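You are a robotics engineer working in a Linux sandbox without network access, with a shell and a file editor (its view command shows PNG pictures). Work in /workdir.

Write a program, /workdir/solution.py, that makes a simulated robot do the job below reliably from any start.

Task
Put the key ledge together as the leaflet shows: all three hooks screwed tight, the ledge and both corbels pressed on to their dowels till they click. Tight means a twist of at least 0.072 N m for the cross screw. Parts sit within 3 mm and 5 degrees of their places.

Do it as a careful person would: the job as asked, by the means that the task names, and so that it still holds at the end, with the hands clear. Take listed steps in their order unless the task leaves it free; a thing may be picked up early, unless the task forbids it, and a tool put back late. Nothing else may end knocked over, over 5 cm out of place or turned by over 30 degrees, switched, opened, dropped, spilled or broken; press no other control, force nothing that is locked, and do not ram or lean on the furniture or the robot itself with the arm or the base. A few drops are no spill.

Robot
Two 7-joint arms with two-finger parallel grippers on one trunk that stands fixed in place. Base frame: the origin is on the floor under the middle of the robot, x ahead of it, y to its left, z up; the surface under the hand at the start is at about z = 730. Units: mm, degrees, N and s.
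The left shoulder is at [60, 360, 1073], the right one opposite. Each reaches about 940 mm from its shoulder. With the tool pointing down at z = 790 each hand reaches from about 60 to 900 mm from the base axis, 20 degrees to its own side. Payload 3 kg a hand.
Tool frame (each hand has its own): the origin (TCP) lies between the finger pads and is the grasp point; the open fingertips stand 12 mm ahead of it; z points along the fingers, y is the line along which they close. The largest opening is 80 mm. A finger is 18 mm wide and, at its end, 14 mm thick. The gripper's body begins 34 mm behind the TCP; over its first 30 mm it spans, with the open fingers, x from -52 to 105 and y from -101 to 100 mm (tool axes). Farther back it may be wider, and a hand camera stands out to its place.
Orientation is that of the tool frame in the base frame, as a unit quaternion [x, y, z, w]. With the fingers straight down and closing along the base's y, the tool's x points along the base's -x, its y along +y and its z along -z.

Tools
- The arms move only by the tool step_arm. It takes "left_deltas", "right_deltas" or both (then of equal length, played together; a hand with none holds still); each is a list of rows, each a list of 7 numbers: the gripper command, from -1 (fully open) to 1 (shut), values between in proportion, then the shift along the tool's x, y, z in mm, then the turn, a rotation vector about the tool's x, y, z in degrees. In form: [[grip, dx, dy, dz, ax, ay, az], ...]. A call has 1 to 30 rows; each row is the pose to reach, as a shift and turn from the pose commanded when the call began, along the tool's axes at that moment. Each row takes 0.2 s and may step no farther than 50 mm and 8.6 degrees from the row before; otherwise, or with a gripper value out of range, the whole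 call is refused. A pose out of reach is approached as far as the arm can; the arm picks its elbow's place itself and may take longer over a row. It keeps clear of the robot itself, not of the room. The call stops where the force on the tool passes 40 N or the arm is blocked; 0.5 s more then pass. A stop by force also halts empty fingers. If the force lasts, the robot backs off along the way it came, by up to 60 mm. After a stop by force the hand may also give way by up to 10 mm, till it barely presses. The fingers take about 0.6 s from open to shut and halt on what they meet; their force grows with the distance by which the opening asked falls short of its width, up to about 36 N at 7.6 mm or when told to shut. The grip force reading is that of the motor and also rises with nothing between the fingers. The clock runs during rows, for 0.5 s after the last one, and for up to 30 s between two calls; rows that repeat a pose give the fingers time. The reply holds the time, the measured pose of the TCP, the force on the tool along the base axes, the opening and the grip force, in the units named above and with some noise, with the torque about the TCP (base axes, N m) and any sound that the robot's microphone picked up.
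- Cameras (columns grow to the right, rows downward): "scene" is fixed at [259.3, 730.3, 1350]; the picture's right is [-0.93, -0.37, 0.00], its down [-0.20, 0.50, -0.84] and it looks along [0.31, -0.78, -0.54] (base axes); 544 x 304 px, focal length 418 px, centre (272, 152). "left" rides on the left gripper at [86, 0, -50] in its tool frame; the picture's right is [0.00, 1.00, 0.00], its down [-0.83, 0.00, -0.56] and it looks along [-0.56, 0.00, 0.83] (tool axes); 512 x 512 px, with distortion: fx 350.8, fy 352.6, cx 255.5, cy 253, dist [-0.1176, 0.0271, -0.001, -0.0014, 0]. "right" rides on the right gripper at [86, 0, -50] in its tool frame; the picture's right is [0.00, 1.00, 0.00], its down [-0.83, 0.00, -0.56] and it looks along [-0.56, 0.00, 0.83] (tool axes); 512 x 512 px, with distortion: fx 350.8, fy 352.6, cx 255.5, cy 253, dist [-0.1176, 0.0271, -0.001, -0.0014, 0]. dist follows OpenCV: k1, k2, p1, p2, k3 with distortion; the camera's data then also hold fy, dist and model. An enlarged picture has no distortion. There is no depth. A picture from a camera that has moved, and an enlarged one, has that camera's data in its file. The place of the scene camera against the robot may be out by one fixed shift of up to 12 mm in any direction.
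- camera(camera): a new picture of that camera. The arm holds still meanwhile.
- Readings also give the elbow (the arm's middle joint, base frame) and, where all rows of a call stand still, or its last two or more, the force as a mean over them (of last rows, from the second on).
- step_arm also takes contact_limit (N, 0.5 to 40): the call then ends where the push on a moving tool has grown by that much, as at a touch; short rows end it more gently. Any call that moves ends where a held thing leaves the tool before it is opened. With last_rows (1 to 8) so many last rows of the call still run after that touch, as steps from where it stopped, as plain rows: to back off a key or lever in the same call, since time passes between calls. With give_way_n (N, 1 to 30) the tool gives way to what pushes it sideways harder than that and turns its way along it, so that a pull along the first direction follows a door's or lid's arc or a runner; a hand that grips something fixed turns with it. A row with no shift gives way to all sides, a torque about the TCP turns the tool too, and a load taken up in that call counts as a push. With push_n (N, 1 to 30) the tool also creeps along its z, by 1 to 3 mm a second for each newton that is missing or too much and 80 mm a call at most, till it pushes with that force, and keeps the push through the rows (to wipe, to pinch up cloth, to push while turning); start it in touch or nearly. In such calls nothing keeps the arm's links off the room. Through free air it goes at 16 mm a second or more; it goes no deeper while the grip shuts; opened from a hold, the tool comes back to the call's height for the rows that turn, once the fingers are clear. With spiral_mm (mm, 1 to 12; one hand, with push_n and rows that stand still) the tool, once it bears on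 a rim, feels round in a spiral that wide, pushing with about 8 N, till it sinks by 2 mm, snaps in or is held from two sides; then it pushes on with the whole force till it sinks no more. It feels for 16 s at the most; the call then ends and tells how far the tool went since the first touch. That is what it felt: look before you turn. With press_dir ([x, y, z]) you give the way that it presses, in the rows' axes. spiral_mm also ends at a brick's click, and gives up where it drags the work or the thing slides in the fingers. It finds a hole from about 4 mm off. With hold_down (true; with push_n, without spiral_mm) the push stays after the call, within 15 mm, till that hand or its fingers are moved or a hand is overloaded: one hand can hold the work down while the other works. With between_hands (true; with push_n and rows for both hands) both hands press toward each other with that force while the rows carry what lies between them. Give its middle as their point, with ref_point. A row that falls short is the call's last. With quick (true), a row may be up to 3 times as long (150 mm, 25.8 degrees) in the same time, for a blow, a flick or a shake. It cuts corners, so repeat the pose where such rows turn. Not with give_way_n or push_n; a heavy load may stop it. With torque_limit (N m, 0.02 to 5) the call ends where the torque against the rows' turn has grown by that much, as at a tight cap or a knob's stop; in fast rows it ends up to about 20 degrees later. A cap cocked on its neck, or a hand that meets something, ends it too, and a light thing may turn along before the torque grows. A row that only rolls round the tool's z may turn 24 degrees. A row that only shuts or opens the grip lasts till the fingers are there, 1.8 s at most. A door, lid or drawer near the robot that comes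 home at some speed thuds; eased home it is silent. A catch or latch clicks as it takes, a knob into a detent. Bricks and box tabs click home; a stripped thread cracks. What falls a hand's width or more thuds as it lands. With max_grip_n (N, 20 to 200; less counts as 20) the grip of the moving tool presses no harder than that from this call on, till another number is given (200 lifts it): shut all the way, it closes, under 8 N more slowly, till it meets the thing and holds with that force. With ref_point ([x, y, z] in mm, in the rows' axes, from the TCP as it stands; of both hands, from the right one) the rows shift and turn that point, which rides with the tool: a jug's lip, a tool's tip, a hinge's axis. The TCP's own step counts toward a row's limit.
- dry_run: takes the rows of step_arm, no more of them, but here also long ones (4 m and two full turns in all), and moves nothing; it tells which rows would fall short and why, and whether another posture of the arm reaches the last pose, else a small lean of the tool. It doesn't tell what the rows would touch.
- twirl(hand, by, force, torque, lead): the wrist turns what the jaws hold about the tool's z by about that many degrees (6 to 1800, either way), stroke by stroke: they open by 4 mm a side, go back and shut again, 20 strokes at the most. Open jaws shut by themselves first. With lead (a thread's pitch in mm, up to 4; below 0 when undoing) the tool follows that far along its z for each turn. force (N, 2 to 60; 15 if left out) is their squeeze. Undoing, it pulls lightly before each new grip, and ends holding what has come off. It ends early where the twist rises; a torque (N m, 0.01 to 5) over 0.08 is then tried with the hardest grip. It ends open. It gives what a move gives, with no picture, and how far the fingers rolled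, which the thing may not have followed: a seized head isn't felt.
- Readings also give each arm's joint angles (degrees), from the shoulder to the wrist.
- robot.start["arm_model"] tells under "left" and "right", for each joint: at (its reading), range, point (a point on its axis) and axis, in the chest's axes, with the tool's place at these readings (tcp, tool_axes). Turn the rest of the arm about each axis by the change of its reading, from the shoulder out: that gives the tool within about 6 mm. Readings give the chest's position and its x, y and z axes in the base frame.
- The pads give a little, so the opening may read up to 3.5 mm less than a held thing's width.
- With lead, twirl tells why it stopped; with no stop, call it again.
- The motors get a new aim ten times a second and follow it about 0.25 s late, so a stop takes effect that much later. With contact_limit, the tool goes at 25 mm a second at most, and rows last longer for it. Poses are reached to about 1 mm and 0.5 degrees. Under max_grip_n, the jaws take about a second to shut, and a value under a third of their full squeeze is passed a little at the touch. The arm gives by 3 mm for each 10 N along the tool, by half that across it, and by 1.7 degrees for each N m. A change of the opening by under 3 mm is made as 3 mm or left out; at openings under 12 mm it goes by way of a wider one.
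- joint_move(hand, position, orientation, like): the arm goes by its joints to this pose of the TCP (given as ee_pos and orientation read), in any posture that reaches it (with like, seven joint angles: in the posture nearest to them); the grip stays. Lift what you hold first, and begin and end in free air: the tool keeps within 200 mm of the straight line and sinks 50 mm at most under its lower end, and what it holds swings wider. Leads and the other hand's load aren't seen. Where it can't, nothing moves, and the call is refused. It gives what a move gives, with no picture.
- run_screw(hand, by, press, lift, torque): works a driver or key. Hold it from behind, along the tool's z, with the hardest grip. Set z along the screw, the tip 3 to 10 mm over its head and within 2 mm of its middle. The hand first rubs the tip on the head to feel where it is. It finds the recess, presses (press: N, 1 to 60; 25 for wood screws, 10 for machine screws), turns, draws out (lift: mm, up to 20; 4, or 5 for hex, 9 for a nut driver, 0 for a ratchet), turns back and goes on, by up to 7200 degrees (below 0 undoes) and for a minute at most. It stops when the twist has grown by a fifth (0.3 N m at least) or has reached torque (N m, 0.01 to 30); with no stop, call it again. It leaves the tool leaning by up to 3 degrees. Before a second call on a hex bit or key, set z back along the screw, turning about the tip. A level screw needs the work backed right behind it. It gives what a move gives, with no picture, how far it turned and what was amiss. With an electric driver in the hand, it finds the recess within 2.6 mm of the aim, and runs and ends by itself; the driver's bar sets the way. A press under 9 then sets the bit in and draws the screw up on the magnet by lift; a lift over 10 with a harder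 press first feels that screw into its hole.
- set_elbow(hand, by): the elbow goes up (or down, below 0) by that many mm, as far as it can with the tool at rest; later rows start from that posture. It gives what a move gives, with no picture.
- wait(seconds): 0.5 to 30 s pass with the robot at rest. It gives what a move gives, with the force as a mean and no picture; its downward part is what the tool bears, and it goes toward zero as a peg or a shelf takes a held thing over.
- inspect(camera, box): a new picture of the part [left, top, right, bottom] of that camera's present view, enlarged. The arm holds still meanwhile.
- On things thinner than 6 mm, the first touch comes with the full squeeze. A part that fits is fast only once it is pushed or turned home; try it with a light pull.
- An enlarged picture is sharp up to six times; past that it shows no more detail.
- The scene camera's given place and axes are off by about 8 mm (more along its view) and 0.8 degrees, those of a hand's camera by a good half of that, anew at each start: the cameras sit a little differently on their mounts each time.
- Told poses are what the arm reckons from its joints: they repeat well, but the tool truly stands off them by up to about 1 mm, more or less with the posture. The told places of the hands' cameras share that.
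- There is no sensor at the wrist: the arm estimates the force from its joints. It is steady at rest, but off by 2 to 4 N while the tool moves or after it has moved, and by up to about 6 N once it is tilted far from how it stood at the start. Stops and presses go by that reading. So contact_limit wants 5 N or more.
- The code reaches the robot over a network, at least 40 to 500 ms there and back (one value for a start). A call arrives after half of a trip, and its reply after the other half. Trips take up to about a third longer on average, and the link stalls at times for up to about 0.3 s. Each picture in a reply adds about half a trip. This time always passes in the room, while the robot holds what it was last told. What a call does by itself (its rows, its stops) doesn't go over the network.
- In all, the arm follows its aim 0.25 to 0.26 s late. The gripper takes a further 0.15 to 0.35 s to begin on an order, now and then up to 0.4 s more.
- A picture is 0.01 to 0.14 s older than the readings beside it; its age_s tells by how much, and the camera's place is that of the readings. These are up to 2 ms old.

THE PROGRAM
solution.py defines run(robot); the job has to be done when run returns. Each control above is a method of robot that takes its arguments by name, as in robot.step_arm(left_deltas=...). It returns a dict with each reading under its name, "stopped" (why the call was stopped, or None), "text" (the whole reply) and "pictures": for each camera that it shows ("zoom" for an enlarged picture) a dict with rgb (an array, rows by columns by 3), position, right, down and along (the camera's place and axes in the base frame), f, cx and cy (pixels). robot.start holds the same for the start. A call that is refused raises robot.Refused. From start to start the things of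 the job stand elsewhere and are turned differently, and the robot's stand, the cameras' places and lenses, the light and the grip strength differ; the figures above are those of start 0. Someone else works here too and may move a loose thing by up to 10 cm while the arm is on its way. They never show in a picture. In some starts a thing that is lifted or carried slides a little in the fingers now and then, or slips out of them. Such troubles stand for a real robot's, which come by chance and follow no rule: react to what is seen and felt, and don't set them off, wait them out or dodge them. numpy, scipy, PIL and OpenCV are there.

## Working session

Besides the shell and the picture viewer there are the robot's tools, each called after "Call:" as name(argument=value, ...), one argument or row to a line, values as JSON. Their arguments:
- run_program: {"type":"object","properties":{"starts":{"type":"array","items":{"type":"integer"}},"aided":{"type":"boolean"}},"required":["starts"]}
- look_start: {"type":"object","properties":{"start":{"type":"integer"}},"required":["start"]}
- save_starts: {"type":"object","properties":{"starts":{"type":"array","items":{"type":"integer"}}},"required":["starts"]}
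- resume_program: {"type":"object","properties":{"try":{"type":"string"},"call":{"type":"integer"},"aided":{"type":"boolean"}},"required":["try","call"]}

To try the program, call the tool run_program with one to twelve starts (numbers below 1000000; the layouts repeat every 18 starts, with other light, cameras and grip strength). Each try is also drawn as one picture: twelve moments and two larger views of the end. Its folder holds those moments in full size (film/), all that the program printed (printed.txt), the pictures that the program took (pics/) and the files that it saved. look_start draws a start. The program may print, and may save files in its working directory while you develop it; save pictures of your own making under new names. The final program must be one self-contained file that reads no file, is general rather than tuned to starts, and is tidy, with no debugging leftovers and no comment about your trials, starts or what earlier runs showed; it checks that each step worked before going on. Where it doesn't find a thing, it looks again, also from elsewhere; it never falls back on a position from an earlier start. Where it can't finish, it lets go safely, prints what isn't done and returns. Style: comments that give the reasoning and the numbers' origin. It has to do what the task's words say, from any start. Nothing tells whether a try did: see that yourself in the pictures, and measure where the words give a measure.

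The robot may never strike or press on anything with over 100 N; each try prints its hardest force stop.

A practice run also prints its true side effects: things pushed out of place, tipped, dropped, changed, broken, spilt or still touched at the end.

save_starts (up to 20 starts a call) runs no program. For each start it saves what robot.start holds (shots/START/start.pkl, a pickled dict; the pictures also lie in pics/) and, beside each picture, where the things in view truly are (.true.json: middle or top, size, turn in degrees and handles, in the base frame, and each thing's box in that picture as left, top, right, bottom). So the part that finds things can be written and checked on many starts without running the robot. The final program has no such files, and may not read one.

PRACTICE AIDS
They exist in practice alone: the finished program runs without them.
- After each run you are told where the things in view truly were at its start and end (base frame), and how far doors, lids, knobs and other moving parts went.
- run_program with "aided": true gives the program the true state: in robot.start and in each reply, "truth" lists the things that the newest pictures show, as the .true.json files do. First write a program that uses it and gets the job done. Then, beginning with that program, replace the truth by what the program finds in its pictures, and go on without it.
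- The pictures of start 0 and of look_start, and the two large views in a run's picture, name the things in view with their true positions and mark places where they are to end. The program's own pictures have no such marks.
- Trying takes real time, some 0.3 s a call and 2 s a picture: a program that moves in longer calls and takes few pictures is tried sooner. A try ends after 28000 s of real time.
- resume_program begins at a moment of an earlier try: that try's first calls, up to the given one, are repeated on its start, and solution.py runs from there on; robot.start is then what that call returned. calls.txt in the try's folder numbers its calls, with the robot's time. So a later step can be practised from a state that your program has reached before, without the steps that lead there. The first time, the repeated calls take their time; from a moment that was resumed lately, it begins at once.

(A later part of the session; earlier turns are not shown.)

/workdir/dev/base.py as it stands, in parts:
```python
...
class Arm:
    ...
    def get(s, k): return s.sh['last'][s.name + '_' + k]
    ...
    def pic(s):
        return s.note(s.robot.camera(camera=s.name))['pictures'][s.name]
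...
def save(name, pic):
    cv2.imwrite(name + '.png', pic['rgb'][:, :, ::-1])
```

View /workdir/dev/m.png

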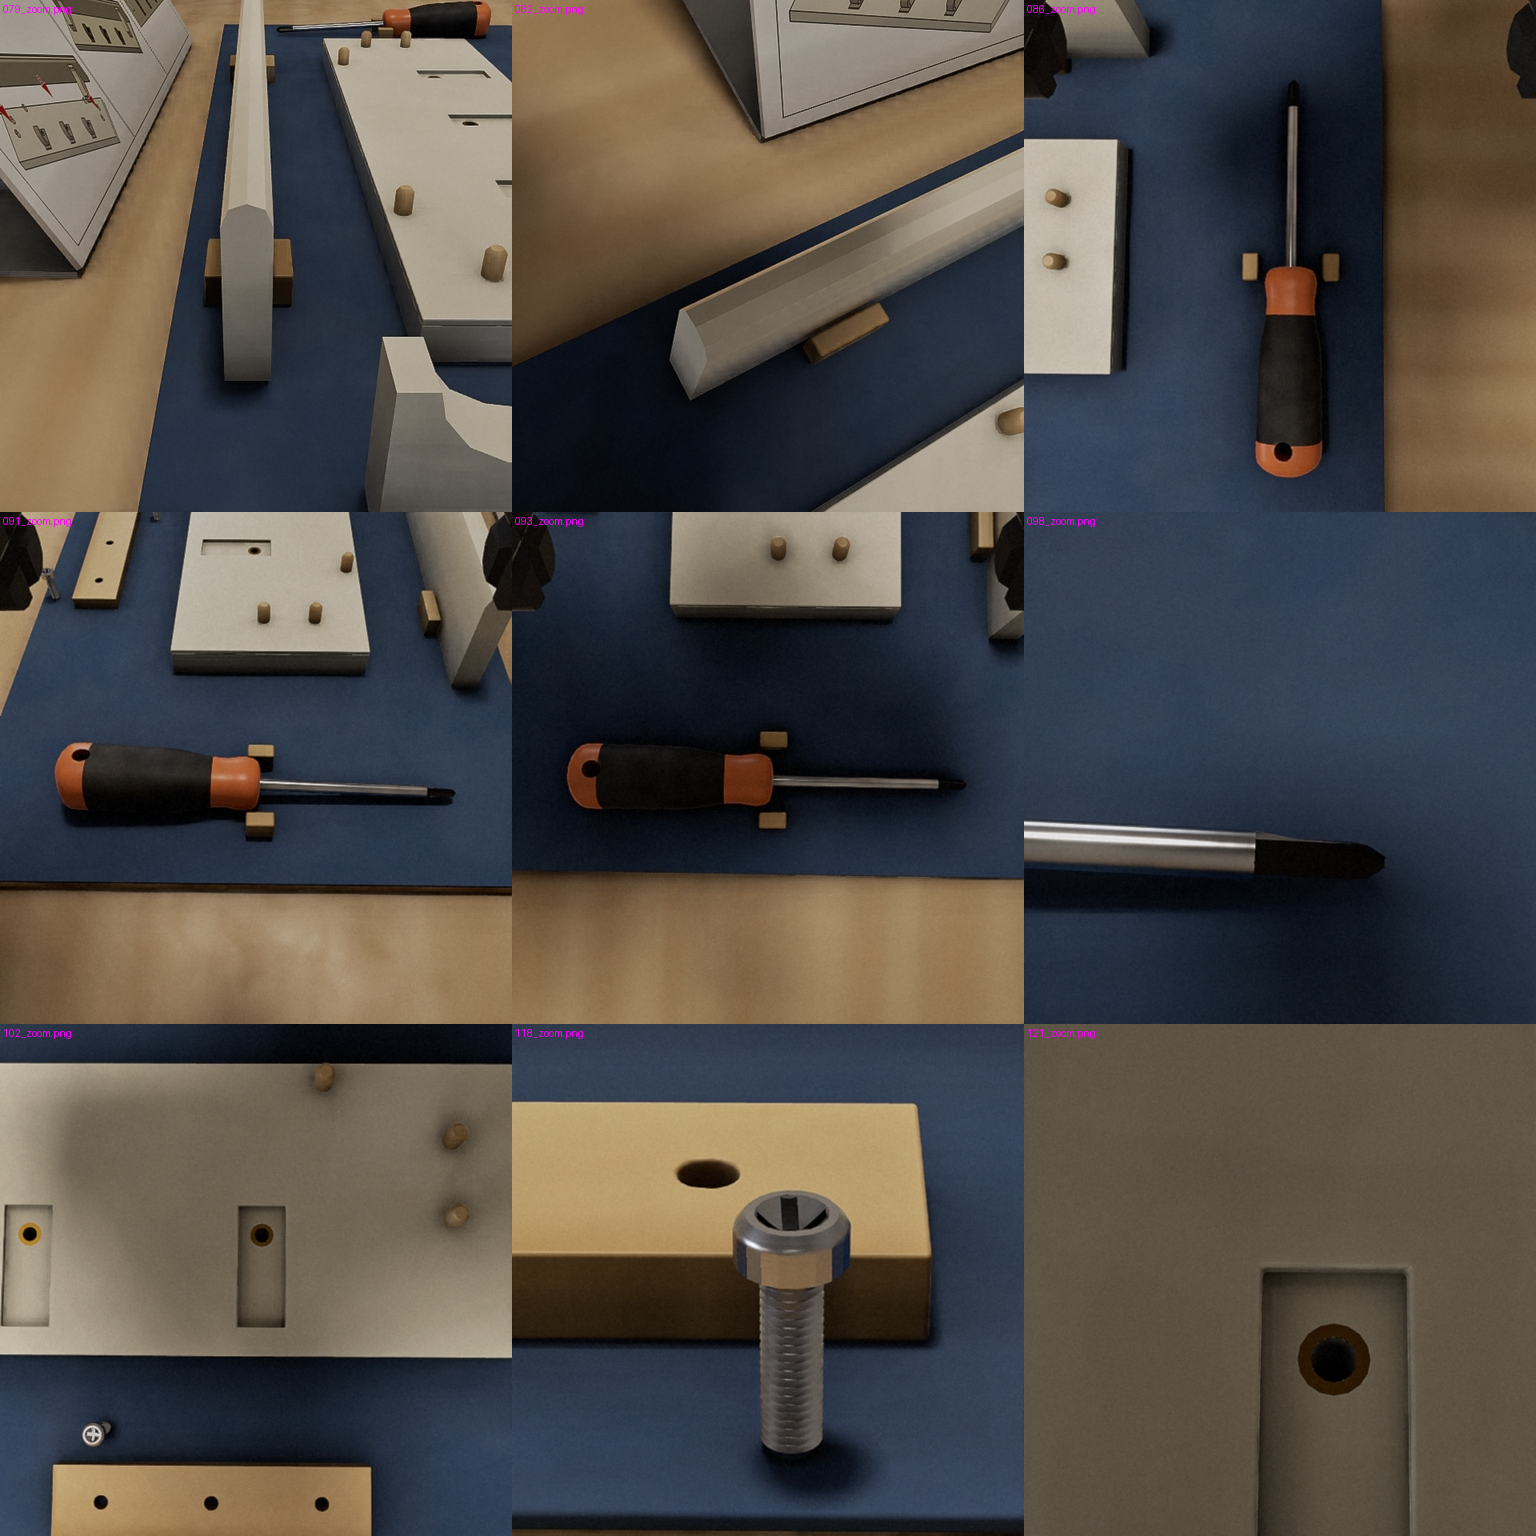

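```bash
cd /workdir; cat > dev/vis0.py <<'E'
import numpy as np, cv2, json
from scipy.spatial.transform import Rotation as Rot
from scipy.optimize import least_squares
from scipy import ndimage
def load(path):
    d=json.load(open(path+'.json')); d['rgb']=cv2.imread(path+'.png')[:,:,::-1].copy(); return d
class Cam:
    def __init__(s,pic,he=np.zeros(6)):
        s.pic=pic; s.rgb=pic['rgb']
        s.R0=np.array([pic['right'],pic['down'],pic['along']],float).T
        u,_,vt=np.linalg.svd(s.R0); s.R0=u@vt
        s.p0=np.array(pic['position'],float)
        s.fx=pic['f']; s.fy=pic.get('fy',pic['f']); s.c=np.array([pic['cx'],pic['cy']]); s.dist=np.array(pic.get('dist',[0]*5),float)
        s.set(he)
    def set(s,he):
        s.p=s.p0+s.R0@he[:3]; s.R=s.R0@Rot.from_rotvec(np.radians(he[3:6])).as_matrix(); return s
    def proj(s,P):
        q=(np.asarray(P,float)-s.p)@s.R; x=q[...,0]/q[...,2]; y=q[...,1]/q[...,2]
        k1,k2,p1,p2,k3=s.dist; r2=x*x+y*y; d=1+r2*(k1+r2*(k2+r2*k3))
        return np.stack([s.fx*(x*d+2*p1*x*y+p2*(r2+2*x*x))+s.c[0], s.fy*(y*d+p1*(r2+2*y*y)+2*p2*x*y)+s.c[1]],-1)
    def ray(s,uv):
        uv=np.asarray(uv,float).reshape(-1,1,2)
        K=np.array([[s.fx,0,s.c[0]],[0,s.fy,s.c[1]],[0,0,1]])
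        xy=cv2.undistortPoints(uv,K,s.dist).reshape(-1,2)
        return np.c_[xy,np.ones(len(xy))]@s.R.T
    def plane(s,uv,z):
        d=s.ray(uv); return s.p+d*((z-s.p[2])/d[:,2])[:,None]
def ortho(c,x0,x1,y0,y1,z,res):
    xs=np.arange(x1,x0,-res); ys=np.arange(y1,y0,-res)
    X,Y=np.meshgrid(xs,ys,indexing='ij'); P=np.stack([X,Y,np.full_like(X,z)],-1)
    uv=c.proj(P).astype(np.float32)
    return cv2.remap(c.rgb,uv[...,0],uv[...,1],cv2.INTER_LINEAR)
E
cat > dev/a1.py <<'E'
import sys; sys.path.insert(0,'dev')
from vis0 import *
P='runs/004_start0/pics/'
c=Cam(load(P+'102_zoom'))
# pixel coords read off the 180-degree rotated montage
def un(p): return [511-p[0],511-p[1]]
for n,p,z in [('pocket',(238,1206-1024),756),('',(286,1206-1024),756),('',(238,1327-1024),756),('',(286,1327-1024),756),('ins',(261,1235-1024),753),('ins2',(30,1234-1024),753),('edge',(200,1063-1024),756),('edge',(200,1356-1024),756),('dow',(326,1071-1024),769),('dow',(459,1131-1024),769),('dow',(460,1214-1024),769),('strip',(101,1502-1024),746),('strip',(211,1503-1024),746),('strip',(322,1504-1024),746),('stripc',(371,1467-1024),746),('stripc',(53,1465-1024),746)]:
    print(n,(c.plane([un(p)],z)[0]-[645,-33,0]).round(1))
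E
python3 dev/a1.py; cat runs/004_start0/pics/102_zoom.json
```

```text
pocket [ -2.5 -89.5 756. ]
 [  -2.5 -109.5  756. ]
 [-52.8 -89.6 756. ]
 [ -52.9 -109.3  756. ]
ins [-14.3 -99.1 753. ]
ins2 [-13.8  -2.2 753. ]
edge [ 58.7 -73.4 756. ]
edge [-64.7 -74.  756. ]
dow [  50.2 -125.3  769. ]
dow [  25.4 -178.5  769. ]
dow [  -8.2 -178.1  769. ]
strip [-125.5  -32.2  746. ]
strip [-126.1  -78.1  746. ]
strip [-126.6 -124.5  746. ]
stripc [-111.4 -145.2  746. ]
stripc [-110.3  -11.9  746. ]
{"position": [590.4, -129.3, 1035.9], "right": [0.0014, 1.0, -0.0034], "down": [0.9971, -0.0011, 0.0762], "along": [0.0762, -0.0035, -0.9971], "f": 679.1, "cx": 254.3, "cy": 255.6, "age_s": 0.091}
```

```bash
cd /workdir; cat > dev/a2.py <<'E'
import sys; sys.path.insert(0,'dev')
from vis0 import *
P='runs/004_start0/pics/'
# dark-hole features: inserts and strip holes, detected near their expected place
pts={'i0':(635,64,753),'i1':(635,-33,753),'i2':(635,-130,753),'s0':(525,-63,746),'s1':(525,-108,746),'s2':(525,-153,746)}
def find(c,p):
    uv=c.proj(np.array(p,float)); 
    if not (20<uv[0]<492 and 20<uv[1]<492): return None
    sc=c.fx/np.linalg.norm(np.array(p)-c.p)
    r=int(9*sc); u,v=int(uv[0]),int(uv[1])
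    if u-r<0 or v-r<0 or u+r>511 or v+r>511: return None
    w=c.rgb[v-r:v+r+1,u-r:u+r+1,2].astype(float) if p[2]>750 else c.rgb[v-r:v+r+1,u-r:u+r+1,0].astype(float)
    bg=np.median(w); m=w<0.5*bg
    lab,n=ndimage.label(m); best=None
    for i in range(1,n+1):
        mm=lab==i; a=mm.sum()/sc**2
        ys,xs=np.nonzero(mm)
        if xs.min()==0 or ys.min()==0 or xs.max()==2*r or ys.max()==2*r: continue
        if 12<a<90 and (best is None or a>best[0]):
            d=ndimage.binary_dilation(mm,iterations=2); ww=np.clip((0.8*bg-w)/(0.5*bg),0,1)*d
            cy,cx=ndimage.center_of_mass(ww); best=(a,cx+u-r,cy+v-r)
    return best
for hand,files in [('L',['003_left','004_zoom','007_left','008_zoom','010_left','011_zoom','013_left','014_zoom','017_left','018_zoom','020_left','021_zoom','024_left','025_zoom','027_left','028_zoom','030_left','031_zoom']),('R',['101_right','102_zoom','104_right','105_zoom','108_right','109_zoom','111_right','112_zoom','115_right','116_zoom'])]:
    obs=[]
    for f in files:
        c=Cam(load(P+f))
        for k,p in pts.items():
            b=find(c,p)
            if b: obs.append((c,k,np.array(b[1:]),f))
    keys=sorted({o[1] for o in obs})
    def res(x):
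        out=[]
        for c,k,uv,f in obs:
            p=x[6+3*keys.index(k):9+3*keys.index(k)]
            c.set(x[:6]); out.append((c.proj(p)-uv)/c.fx*np.linalg.norm(p-c.p))
        return np.r_[np.ravel(out),0.01*x[:6]]
    x0=np.r_[np.zeros(6),np.ravel([pts[k] for k in keys])]
    s=least_squares(res,x0,loss='soft_l1',f_scale=0.3)
    print(hand,s.x[:6].round(2))
    for i,k in enumerate(keys): print(k,(s.x[6+3*i:9+3*i]-[645,-33,0]).round(2))
    r=res(s.x)[:-6].reshape(-1,2)
    for f in files: print(f,[(o[1],tuple(map(float,rr.round(2)))) for o,rr in zip(obs,r) if o[3]==f])
E
python3 dev/a2.py
```

```text
L [ 0.43  0.63 50.9   0.13 -0.59 -0.31]
i0 [ -9.81  94.17 753.92]
i1 [-10.1   14.32 754.49]
s0 [-102.31  -11.03  749.06]
003_left [('i0', (-0.03, 0.35)), ('i1', (0.01, 0.14))]
004_zoom [('i0', (-0.27, -0.62))]
007_left [('i0', (-0.06, 0.31)), ('i1', (0.4, 0.4))]
008_zoom [('i0', (-0.34, 0.23))]
010_left [('i0', (-0.37, 0.08)), ('i1', (-0.18, 0.1))]
011_zoom [('i0', (-0.18, -0.03)), ('i1', (0.09, -0.09))]
013_left [('i0', (-0.13, -0.42)), ('i1', (-0.12, -0.17)), ('s0', (-0.14, 0.01))]
014_zoom [('i0', (0.19, -0.4)), ('i1', (0.27, -0.12))]
017_left [('i0', (-0.01, 0.12)), ('i1', (-0.04, 0.87))]
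018_zoom [('i0', (0.04, -0.19))]
020_left [('i0', (0.3, -0.13)), ('s0', (0.14, 0.0))]
021_zoom [('i0', (-0.23, -0.01))]
024_left [('i0', (0.13, 0.18)), ('i1', (0.06, -0.06))]
025_zoom [('i0', (0.03, 0.02))]
027_left [('i1', (0.21, -0.41))]
028_zoom []
030_left [('i0', (0.18, 0.01))]
031_zoom [('i0', (0.03, -0.04))]
R [-3.610e+00  3.500e+00  3.927e+01  2.000e-02  1.270e+00 -1.450e+00]
i0 [-17.17  72.35 753.5 ]
i1 [-15.36 -11.91 753.87]
i2 [-13.63 -95.73 754.43]
s0 [-110.85  -40.57  748.07]
s1 [-109.92  -80.13  748.13]
s2 [-108.96 -119.77  748.41]
101_right [('i0', (-0.1, -0.16)), ('i1', (0.62, 0.15)), ('i2', (0.88, 0.34))]
102_zoom [('i1', (0.72, -0.34)), ('i2', (1.04, -0.03)), ('s0', (0.61, 0.12))]
104_right [('i0', (0.45, -0.0)), ('i1', (0.05, 0.07)), ('i2', (-0.09, 0.25)), ('s0', (0.05, 0.07)), ('s1', (-0.01, 0.12))]
105_zoom [('i1', (-0.18, -0.08)), ('i2', (-0.36, 0.07)), ('s0', (-0.13, -0.05)), ('s1', (-0.18, -0.01))]
108_right [('i0', (0.0, 0.12)), ('i1', (0.06, 0.06)), ('i2', (0.08, 0.06)), ('s0', (0.15, 0.1)), ('s1', (0.09, 0.09)), ('s2', (0.06, 0.11))]
109_zoom [('i1', (0.08, -0.03)), ('i2', (0.19, -0.01)), ('s0', (0.22, -0.06)), ('s1', (0.15, -0.04)), ('s2', (0.15, -0.01))]
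111_right [('i0', (-0.58, -0.16)), ('i1', (-0.6, -0.22)), ('i2', (-0.52, -0.17)), ('s0', (-0.43, -0.08)), ('s1', (-0.38, -0.03)), ('s2', (-0.42, 0.01))]
112_zoom [('i0', (-0.06, 0.07)), ('i1', (-0.14, -0.01)), ('i2', (-0.1, 0.06)), ('s1', (0.06, 0.14))]
115_right [('i1', (-0.04, 0.12)), ('i2', (-0.27, -0.02)), ('s1', (0.04, -0.01)), ('s2', (0.07, 0.08))]
116_zoom [('i2', (-0.12, -0.34)), ('s1', (-0.02, -0.33)), ('s2', (-0.01, -0.23))]
```

```bash
mkdir -p /workdir/src; cd /workdir; cat > src/a_geom.py <<'E'
import numpy as np
import cv2
from scipy import ndimage
from scipy.spatial import ConvexHull
from scipy.spatial.transform import Rotation


# ------------------------------------------------------------------ geometry

X, Y, Z = np.eye(3)


def unit(v):
    v = np.asarray(v, float)
    return v / np.maximum(np.linalg.norm(v, axis=-1, keepdims=True), 1e-9)


def rot(axis, degrees):
    return Rotation.from_rotvec(unit(axis) * np.radians(degrees)).as_matrix()


def frame(p=(0, 0, 0), R=np.eye(3)):
    """A pose as a 4 x 4 matrix."""
    T = np.eye(4)
    T[:3, :3], T[:3, 3] = R, p
    return T


def nudge(v):
    """A pose from a shift (mm) and a rotation vector (degrees)."""
    return frame(v[:3], cv2.Rodrigues(np.radians(np.array(v[3:6], float)))[0])


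def inv(T):
    return frame(-T[:3, :3].T @ T[:3, 3], T[:3, :3].T)


def apply(T, points):
    return np.asarray(points, float) @ T[:3, :3].T + T[:3, 3]


def shifted(T, v):
    """The pose T moved by v along the base axes."""
    return frame(T[:3, 3] + v, T[:3, :3])


def turn_vector(R):
    return Rotation.from_matrix(R[:3, :3]).as_rotvec(degrees=True)


def turn_between(A, B):
    return np.linalg.norm(turn_vector(A[:3, :3].T @ B[:3, :3]))


def angle(a, b):
    return np.degrees(np.arccos(np.clip(unit(a) @ unit(b), -1, 1)))


def heading(v):
    return np.degrees(np.arctan2(v[1], v[0]))


def wrap(degrees):
    return (degrees + 180) % 360 - 180


def box_corners(x, y, z):
    return np.array([(a, b, c) for a in x for b in y for c in z], float)


class Shape:
    """A solid made of convex pieces, with the lines that a camera sees of it."""

    def __init__(self, spacing=2.0):
        self.spacing = spacing
        self.pieces, self.planes, self.rods = [], [], []
        self.points, self.tangents = np.zeros((0, 3)), np.zeros((0, 3))
        # Between two faces that blend into each other a line shows only as
        # outline; their normals tell when. Zero normals: it always shows.
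        self.normals = np.zeros((0, 2, 3))

    def piece(self, corners):
        self.pieces.append(np.array(corners, float))
        self.planes.append(np.unique(ConvexHull(corners).equations.round(5), axis=0))

    def add(self, points, tangents, normals=np.zeros((2, 3))):
        self.points = np.vstack([self.points, points])
        self.tangents = np.vstack([self.tangents, np.broadcast_to(tangents, points.shape)])
        self.normals = np.vstack([self.normals, np.broadcast_to(normals, (len(points), 2, 3))])

    def along(self, a, b):
        n = max(1, int(round(np.linalg.norm(b - a) / self.spacing)))
        return a + np.outer((np.arange(n) + 0.5) / n, b - a)

    def line(self, a, b, normals=np.zeros((2, 3))):
        a, b = np.array(a, float), np.array(b, float)
        self.add(self.along(a, b), unit(b - a), normals)

    def loop(self, corners):
        for a, b in zip(corners, np.roll(corners, -1, axis=0)):
            self.line(a, b)

    def rectangle(self, x, y, z):
        self.loop(np.array([(x[0], y[0], z), (x[1], y[0], z), (x[1], y[1], z), (x[0], y[1], z)]))

    def circle(self, centre, radius, n=16):
        a = np.arange(n) * 2 * np.pi / n
        out = np.c_[np.cos(a), np.sin(a), 0 * a]
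        self.add(centre + radius * out, np.cross(Z, out))

    def prism(self, profile, half_width, blended=()):
        """The lines of an (x, z) profile drawn out along y."""
        ring = np.array([(x, 0, z) for x, z in profile], float)
        side = half_width * Y
        self.loop(ring + side)
        self.loop(ring - side)
        normals = unit(np.cross(np.roll(ring, -1, axis=0) - ring, Y))
        for i, p in enumerate(ring):
            self.line(p - side, p + side, normals[[i - 1, i]] * (i in blended))

    def slab(self, profile, half_width):
        self.piece([(x, y, z) for x, z in profile for y in (-half_width, half_width)])

    def block(self, x, y, z):
        self.piece(box_corners(x, y, z))
        for level in z:
            self.rectangle(x, y, level)
        for a in x:
            for b in y:
                self.line((a, b, z[0]), (a, b, z[1]))

    def rod(self, foot, profile):
        """A convex turned piece along z, from (height, radius) pairs."""
        a = np.arange(12) * np.pi / 6
        self.piece(np.vstack([np.c_[r * np.cos(a), r * np.sin(a), 0 * a + z] + foot
                              for z, r in profile]))
        for (z0, r0), (z1, r1) in zip(profile, profile[1:]):
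            ends = self.along(np.array([z0, r0], float), np.array([z1, r1], float))
            self.rods.append((foot + np.outer(ends[:, 0], Z), ends[:, 1:], (r1 - r0) / (z1 - z0)))

    def hides(self, eye, points):
        """Which of the points lie behind this solid, seen from eye."""
        hidden = np.zeros(len(points), bool)
        way = eye - points
        for planes in self.planes:
            # The faces are drawn in by 0.15 mm so that a line doesn't hide itself.
            height = points @ planes[:, :3].T + planes[:, 3] + 0.15
            slope = way @ planes[:, :3].T
            slope[np.abs(slope) < 1e-9] = 1e-9
            cut = -height / slope
            enter = np.where(slope < 0, cut, 0).max(axis=1, initial=0)
            leave = np.where(slope > 0, cut, 1).min(axis=1, initial=1)
            hidden |= enter < leave
        return hidden

    def lines(self, eye):
        """Points and directions of the lines that can be seen from eye."""
        facing = np.einsum('nkj,nj->nk', self.normals, eye - self.points)
        shows = facing[:, 0] * facing[:, 1] <= 0
        points, tangents = [self.points[shows]], [self.tangents[shows]]
        for axis, radius, slope in self.rods:
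            for hand in (1, -1):
                out = hand * unit(np.cross(Z, eye - axis))
                points.append(axis + radius * out)
                tangents.append(unit(Z + slope * out))
        points, tangents = np.vstack(points), np.vstack(tangents)
        seen = ~self.hides(eye, points)
        return points[seen], tangents[seen]

    def distance(self, points):
        """How far points are from the solid (short of the truth near its corners)."""
        return np.min([(points @ p[:, :3].T + p[:, 3]).max(axis=1) for p in self.planes], axis=0)

    @property
    def corners(self):
        return np.vstack(self.pieces)


# ------------------------------------------------------------------- pictures

class View:
    """A picture with its camera. mount is how the camera truly sits against its told place."""

    def __init__(self, picture, mount, solids=()):
        self.rgb = np.ascontiguousarray(picture['rgb'])
        axes = np.array([picture['right'], picture['down'], picture['along']], float).T
        self.told = frame(picture['position'], Rotation.from_matrix(axes).as_matrix())
        self.mount = mount
        self.focal = np.array([picture['f'], picture.get('fy', picture['f'])], float)
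        self.centre = np.array([picture['cx'], picture['cy']], float)
        self.dist = np.array(picture.get('dist', np.zeros(5)), float)
        self.solids = list(solids)  # (shape, pose) of the hand, which blocks part of the view
        self.size = np.array(self.rgb.shape[1::-1])
        # On a root scale an edge in the shade counts nearly as much as a lit one.
        self.tones = cv2.GaussianBlur(16 * np.sqrt(self.rgb.astype(np.float32) + 4), (0, 0), 0.7)

    @property
    def pose(self):
        return self.told @ self.mount

    @property
    def eye(self):
        return self.pose[:3, 3]

    def pixels(self, local):
        """Pixels of points given in the camera's frame."""
        x, y = (local[..., k] / np.maximum(local[..., 2], 1.0) for k in (0, 1))
        k1, k2, p1, p2, k3 = self.dist
        r2 = np.minimum(x * x + y * y, 2.0)
        radial = 1 + r2 * (k1 + r2 * (k2 + r2 * k3))
        bent = np.stack([x * radial + 2 * p1 * x * y + p2 * (r2 + 2 * x * x),
                         y * radial + p1 * (r2 + 2 * y * y) + 2 * p2 * x * y], axis=-1)
        return bent * self.focal + self.centre

    def project(self, points):
        return self.pixels(apply(inv(self.pose), points))

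    def rays(self, pixels):
        K = np.array([[self.focal[0], 0, self.centre[0]], [0, self.focal[1], self.centre[1]], [0, 0, 1]])
        flat = cv2.undistortPoints(np.array(pixels, float).reshape(-1, 1, 2), K, self.dist)[:, 0]
        return np.c_[flat, np.ones(len(flat))] @ self.pose[:3, :3].T

    def on_level(self, pixels, z):
        rays = self.rays(pixels)
        return self.eye + rays * ((z - self.eye[2]) / np.minimum(rays[:, 2], -1e-3))[:, None]

    def scale(self, point):
        """Pixels per mm at a point."""
        return self.focal[0] / max(apply(inv(self.pose), point)[2], 20.0)

    def inside(self, pixels, margin=2):
        return np.all((pixels >= margin) & (pixels <= self.size - 1 - margin), axis=-1)

    def sample(self, image, pixels):
        pixels = pixels.astype(np.float32)
        return cv2.remap(image, pixels[..., 0], pixels[..., 1], cv2.INTER_LINEAR,
                         borderMode=cv2.BORDER_REPLICATE)

    def visible(self, shape, pose, others=()):
        """The shape's lines (in its own frame) that this picture should show."""
        points, tangents = shape.lines(apply(inv(pose), self.eye))
        keep = self.inside(self.project(apply(pose, points)), 4)
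        points, tangents = points[keep], tangents[keep]
        for other, place in self.solids + list(others):
            if len(points):
                keep = ~other.hides(apply(inv(place), self.eye), apply(inv(place) @ pose, points))
                points, tangents = points[keep], tangents[keep]
        return points, tangents

    def edges(self, points, tangents, reach):
        """For lines in the base frame: the best edge in the picture within reach
        (pixels) across each. Gives its pixel, the direction across, and its strength."""
        at = self.project(points)
        run = unit(self.project(points + 0.2 * tangents) - at)
        across = run[:, ::-1] * (1, -1)
        steps = np.arange(-np.ceil(reach) - 2, np.ceil(reach) + 3)
        probe = at[:, None] + steps[:, None] * across[:, None]
        tones = sum(self.sample(self.tones, probe + k * run[:, None]) for k in (-1.5, 0, 1.5)) / 3
        rise = np.linalg.norm(tones[:, 2:] - tones[:, :-2], axis=2) / 2
        peak = (rise[:, 1:-1] >= rise[:, :-2]) & (rise[:, 1:-1] >= rise[:, 2:])
        near = np.exp(-0.5 * (steps[2:-2] / (0.6 * reach)) ** 2)
        worth = peak * near * rise[:, 1:-1] / (rise[:, 1:-1] + 8)
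        i, k = np.arange(len(at)), worth.argmax(axis=1)
        a, b, c = rise[i, k], rise[i, k + 1], rise[i, k + 2]
        offset = steps[k + 2] + np.clip(0.5 * (a - c) / np.minimum(a - 2 * b + c, -1e-6), -0.5, 0.5)
        return at + offset[:, None] * across, across, b * (worth[i, k] > 0)


EDGE_FLOOR = 2.5  # tone levels per pixel; grain and soft shadows stay below it


def fit(views, state, x, slack, reaches, others=()):
    """Moves the parameters x till a model's lines lie on the edges in the pictures.

    state(x, view) gives the shape, its pose and the camera's pose. slack is how
    far each parameter may be expected to be from its first value; reaches are
    the search widths in mm, wide to narrow. Gives x and the share of the lines
    that found an edge."""
    x = np.array(x, float)
    first, stiff, share = x.copy(), 1 / np.asarray(slack, float) ** 2, 0.0
    for reach_mm in reaches:
        H, g, hits, total = np.diag(stiff), stiff * (first - x), 0.0, 0
        for view in views:
            shape, pose, camera = state(x, view)
            kept, view.mount = view.mount, inv(view.told) @ camera
            points, tangents = view.visible(shape, pose, others)
            if len(points) > 3:
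                world = apply(pose, points)
                scale = view.scale(world.mean(axis=0))
                reach = max(reach_mm * scale, 1.8)
                found, across, strength = view.edges(world, tangents @ pose[:3, :3].T, reach)
                at = view.project(world)
                miss = np.sum((found - at) * across, axis=1)
                J = np.zeros((len(at), len(x)))
                for k, step in enumerate(0.01 * np.eye(len(x))):
                    _, pose_k, camera_k = state(x + step, view)
                    moved = view.pixels(apply(inv(camera_k) @ pose_k, points)) - at
                    J[:, k] = np.sum(moved * across, axis=1) / 0.01
                sure = np.clip((strength - 0.6 * EDGE_FLOOR) / (2 * EDGE_FLOOR), 0, 1)
                # Neighbouring points err alike, hence no less than 1.5 pixels each.
                weight = sure / (1 + (miss / (0.4 * reach)) ** 2) / max(1.5, 0.3 * reach) ** 2
                H += J.T @ (J * weight[:, None])
                g += J.T @ (miss * weight)
                hits += np.sum((strength > EDGE_FLOOR) & (np.abs(miss) < max(1.2, 0.45 * scale)))
                total += len(at)
            view.mount = kept
        x += np.linalg.solve(H, g)
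        share = hits / max(total, 12)
    return x, share
E
cat > dev/dv.py <<'E'
import sys, json, glob, os, pickle
sys.path.insert(0,'/workdir/src')
import numpy as np, cv2
np.set_printoptions(suppress=True, precision=2, linewidth=170)
def load(path):
    path=path.replace('.png','')
    d=json.load(open(path+'.json')); d['rgb']=cv2.imread(path+'.png')[:,:,::-1].copy(); return d
def overlay(view, items, k=2, others=()):
    from a_geom import apply
    im=cv2.resize(view.rgb,None,fx=k,fy=k,interpolation=cv2.INTER_CUBIC)[:,:,::-1].copy()
    for shape,pose in items:
        p,t=view.visible(shape,pose,others)
        if len(p):
            for u in (view.project(apply(pose,p))+0.5)*k-0.5:
                cv2.circle(im,(int(round(u[0]*16)),int(round(u[1]*16))),16,(0,255,0),-1,cv2.LINE_AA,4)
    return im
def sheet(ims,n,out='dev/m.png'):
    h=max(i.shape[0] for i in ims); w=max(i.shape[1] for i in ims)
    W=np.zeros((h*((len(ims)+n-1)//n),w*n,3),np.uint8)
    for k,i in enumerate(ims): W[h*(k//n):h*(k//n)+i.shape[0],w*(k%n):w*(k%n)+i.shape[1]]=i
    cv2.imwrite('/workdir/'+out,W)
E
cat > dev/a3.py <<'E'
from dv import *
from a_geom import *
P='runs/004_start0/pics/'
def board(top=18,px=(-48.5,1.5),pw=10,ix=-10,pitch=95,floor=3):
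    s=Shape(4)
    s.piece(box_corners((-60,60),(-200,200),(0,top-floor-0.5)))
    s.rectangle((-60,60),(-200,200),top)
    for y in (-pitch,0,pitch):
        s.rectangle(px,(y-pw,y+pw),top)
        s.circle((ix,y,top-floor),4.5)
    return s
B=board()
for hand,files in [('L',['003_left','004_zoom','007_left','008_zoom','010_left','011_zoom','013_left','014_zoom','017_left','018_zoom','020_left','021_zoom','024_left','025_zoom','027_left','028_zoom','030_left','031_zoom','037_left','080_left']),('R',['086_zoom','088_zoom','091_zoom','093_zoom','101_right','102_zoom','104_right','105_zoom','108_right','109_zoom','111_right','112_zoom','115_right','116_zoom','121_zoom'])]:
    views=[View(load(P+f),np.eye(4)) for f in files]
    st=lambda x,v:(B,frame((645+x[0],-33+x[1],738+x[2]),rot(Z,x[3])),v.told@nudge(x[4:]))
    x,sh=fit(views,st,np.zeros(10),[5,5,5,1,5,5,8,1,1,1],[8,8,6,4,3,2,2,1.5,1,1,1])
    print(hand,x,sh)
    for v,f in zip(views,files):
        v.mount=nudge(x[4:])
        st2=lambda x,v:(B,frame((645+x[0],-33+x[1],738+x[2]),rot(Z,x[3])),v.pose if 0 else cam)
        cam=v.pose
        y,s2=fit([v],st2,x[:4],[2,2,2,1],[2,1,1,1])
        print(f,y,round(s2,2))
    sheet([overlay(v,[(B,st(x,v)[1])],1) for v in views[:12]],4,f'dev/m{hand}.png')
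    np.save(f'dev/mount{hand}.npy',x[4:])
E
cd /workdir; PYTHONPATH=dev python3 dev/a3.py
```

```text
Traceback (most recent call last):
  File "/workdir/dev/a3.py", line 1, in <module>
    from dv import *
  File "/workdir/dev/dv.py", line 3, in <module>
    import numpy as np, cv2
ModuleNotFoundError: No module named 'cv2'
```

View /workdir/dev/mR.png

```text
The path /workdir/dev/mR.png does not exist. Please provide a valid path.
```

```bash
cd /workdir; echo $PYTHONPATH; python3 dev/a3.py
```

```text
L [-1.17 -0.63 -0.03 -0.28 -1.54  0.72 11.89  0.15 -0.14 -0.02] 0.8470413100111649
003_left [-1.56 -0.58 -0.74 -0.27] 0.91
004_zoom [-0.54 -0.44  0.78 -0.21] 0.86
007_left [-1.55 -0.84 -0.01 -0.28] 0.87
008_zoom [-1.15 -0.52 -0.53 -0.26] 0.9
010_left [-1.11 -0.39  0.16 -0.23] 0.86
011_zoom [-1.13 -0.77 -0.17 -0.35] 0.87
013_left [-0.87 -0.4   0.61 -0.25] 0.92
014_zoom [-1.32 -0.89  0.03 -0.28] 0.89
017_left [-0.72 -0.45  0.03 -0.17] 0.89
018_zoom [-1.29 -0.65 -0.02 -0.27] 0.88
020_left [-1.74 -0.57  0.09 -0.36] 0.92
021_zoom [-1.05 -0.61  0.23 -0.35] 0.79
024_left [-1.14 -0.68 -0.03 -0.43] 0.89
025_zoom [-1.42 -0.51 -0.17 -0.54] 0.9
027_left [-0.44 -0.27 -0.04 -0.39] 0.9
028_zoom [-1.39 -0.64 -0.12 -0.33] 0.92
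030_left [-0.98 -1.11  0.1  -0.2 ] 0.91
031_zoom [-1.21 -0.68 -0.3  -0.28] 0.89
037_left [-1.   -0.64  0.06 -0.28] 0.84
080_left [-0.48  0.3   0.44 -0.19] 0.9
R [ 0.18 -1.13  1.45  0.11 -0.75  5.06  5.66  0.13  0.54 -0.38] 0.8342048600430637
086_zoom [ 0.55 -1.56  1.27 -0.11] 1.0
088_zoom [ 0.7  -0.61  1.15 -0.06] 1.0
091_zoom [ 0.58 -0.79  1.5  -0.02] 0.91
093_zoom [ 1.88 -1.    1.96 -0.05] 1.0
101_right [-0.17 -2.2   2.27  0.08] 0.86
102_zoom [ 0.22 -2.14  2.28  0.1 ] 0.86
104_right [ 0.04 -1.04  1.34  0.03] 0.91
105_zoom [ 0.17 -0.82  1.24  0.1 ] 0.94
108_right [ 0.42 -0.88  1.06 -0.02] 0.92
109_zoom [ 0.42 -0.59  0.89 -0.  ] 0.91
111_right [-0.27 -0.69  1.65  0.19] 0.84
112_zoom [ 0.31 -0.89  0.93  0.21] 0.9
115_right [-0.03 -0.75  2.48  0.1 ] 0.89
116_zoom [ 0.06 -1.12  2.25  0.18] 0.84
121_zoom [ 0.6  -1.45 -1.85  0.21] 0.84
```

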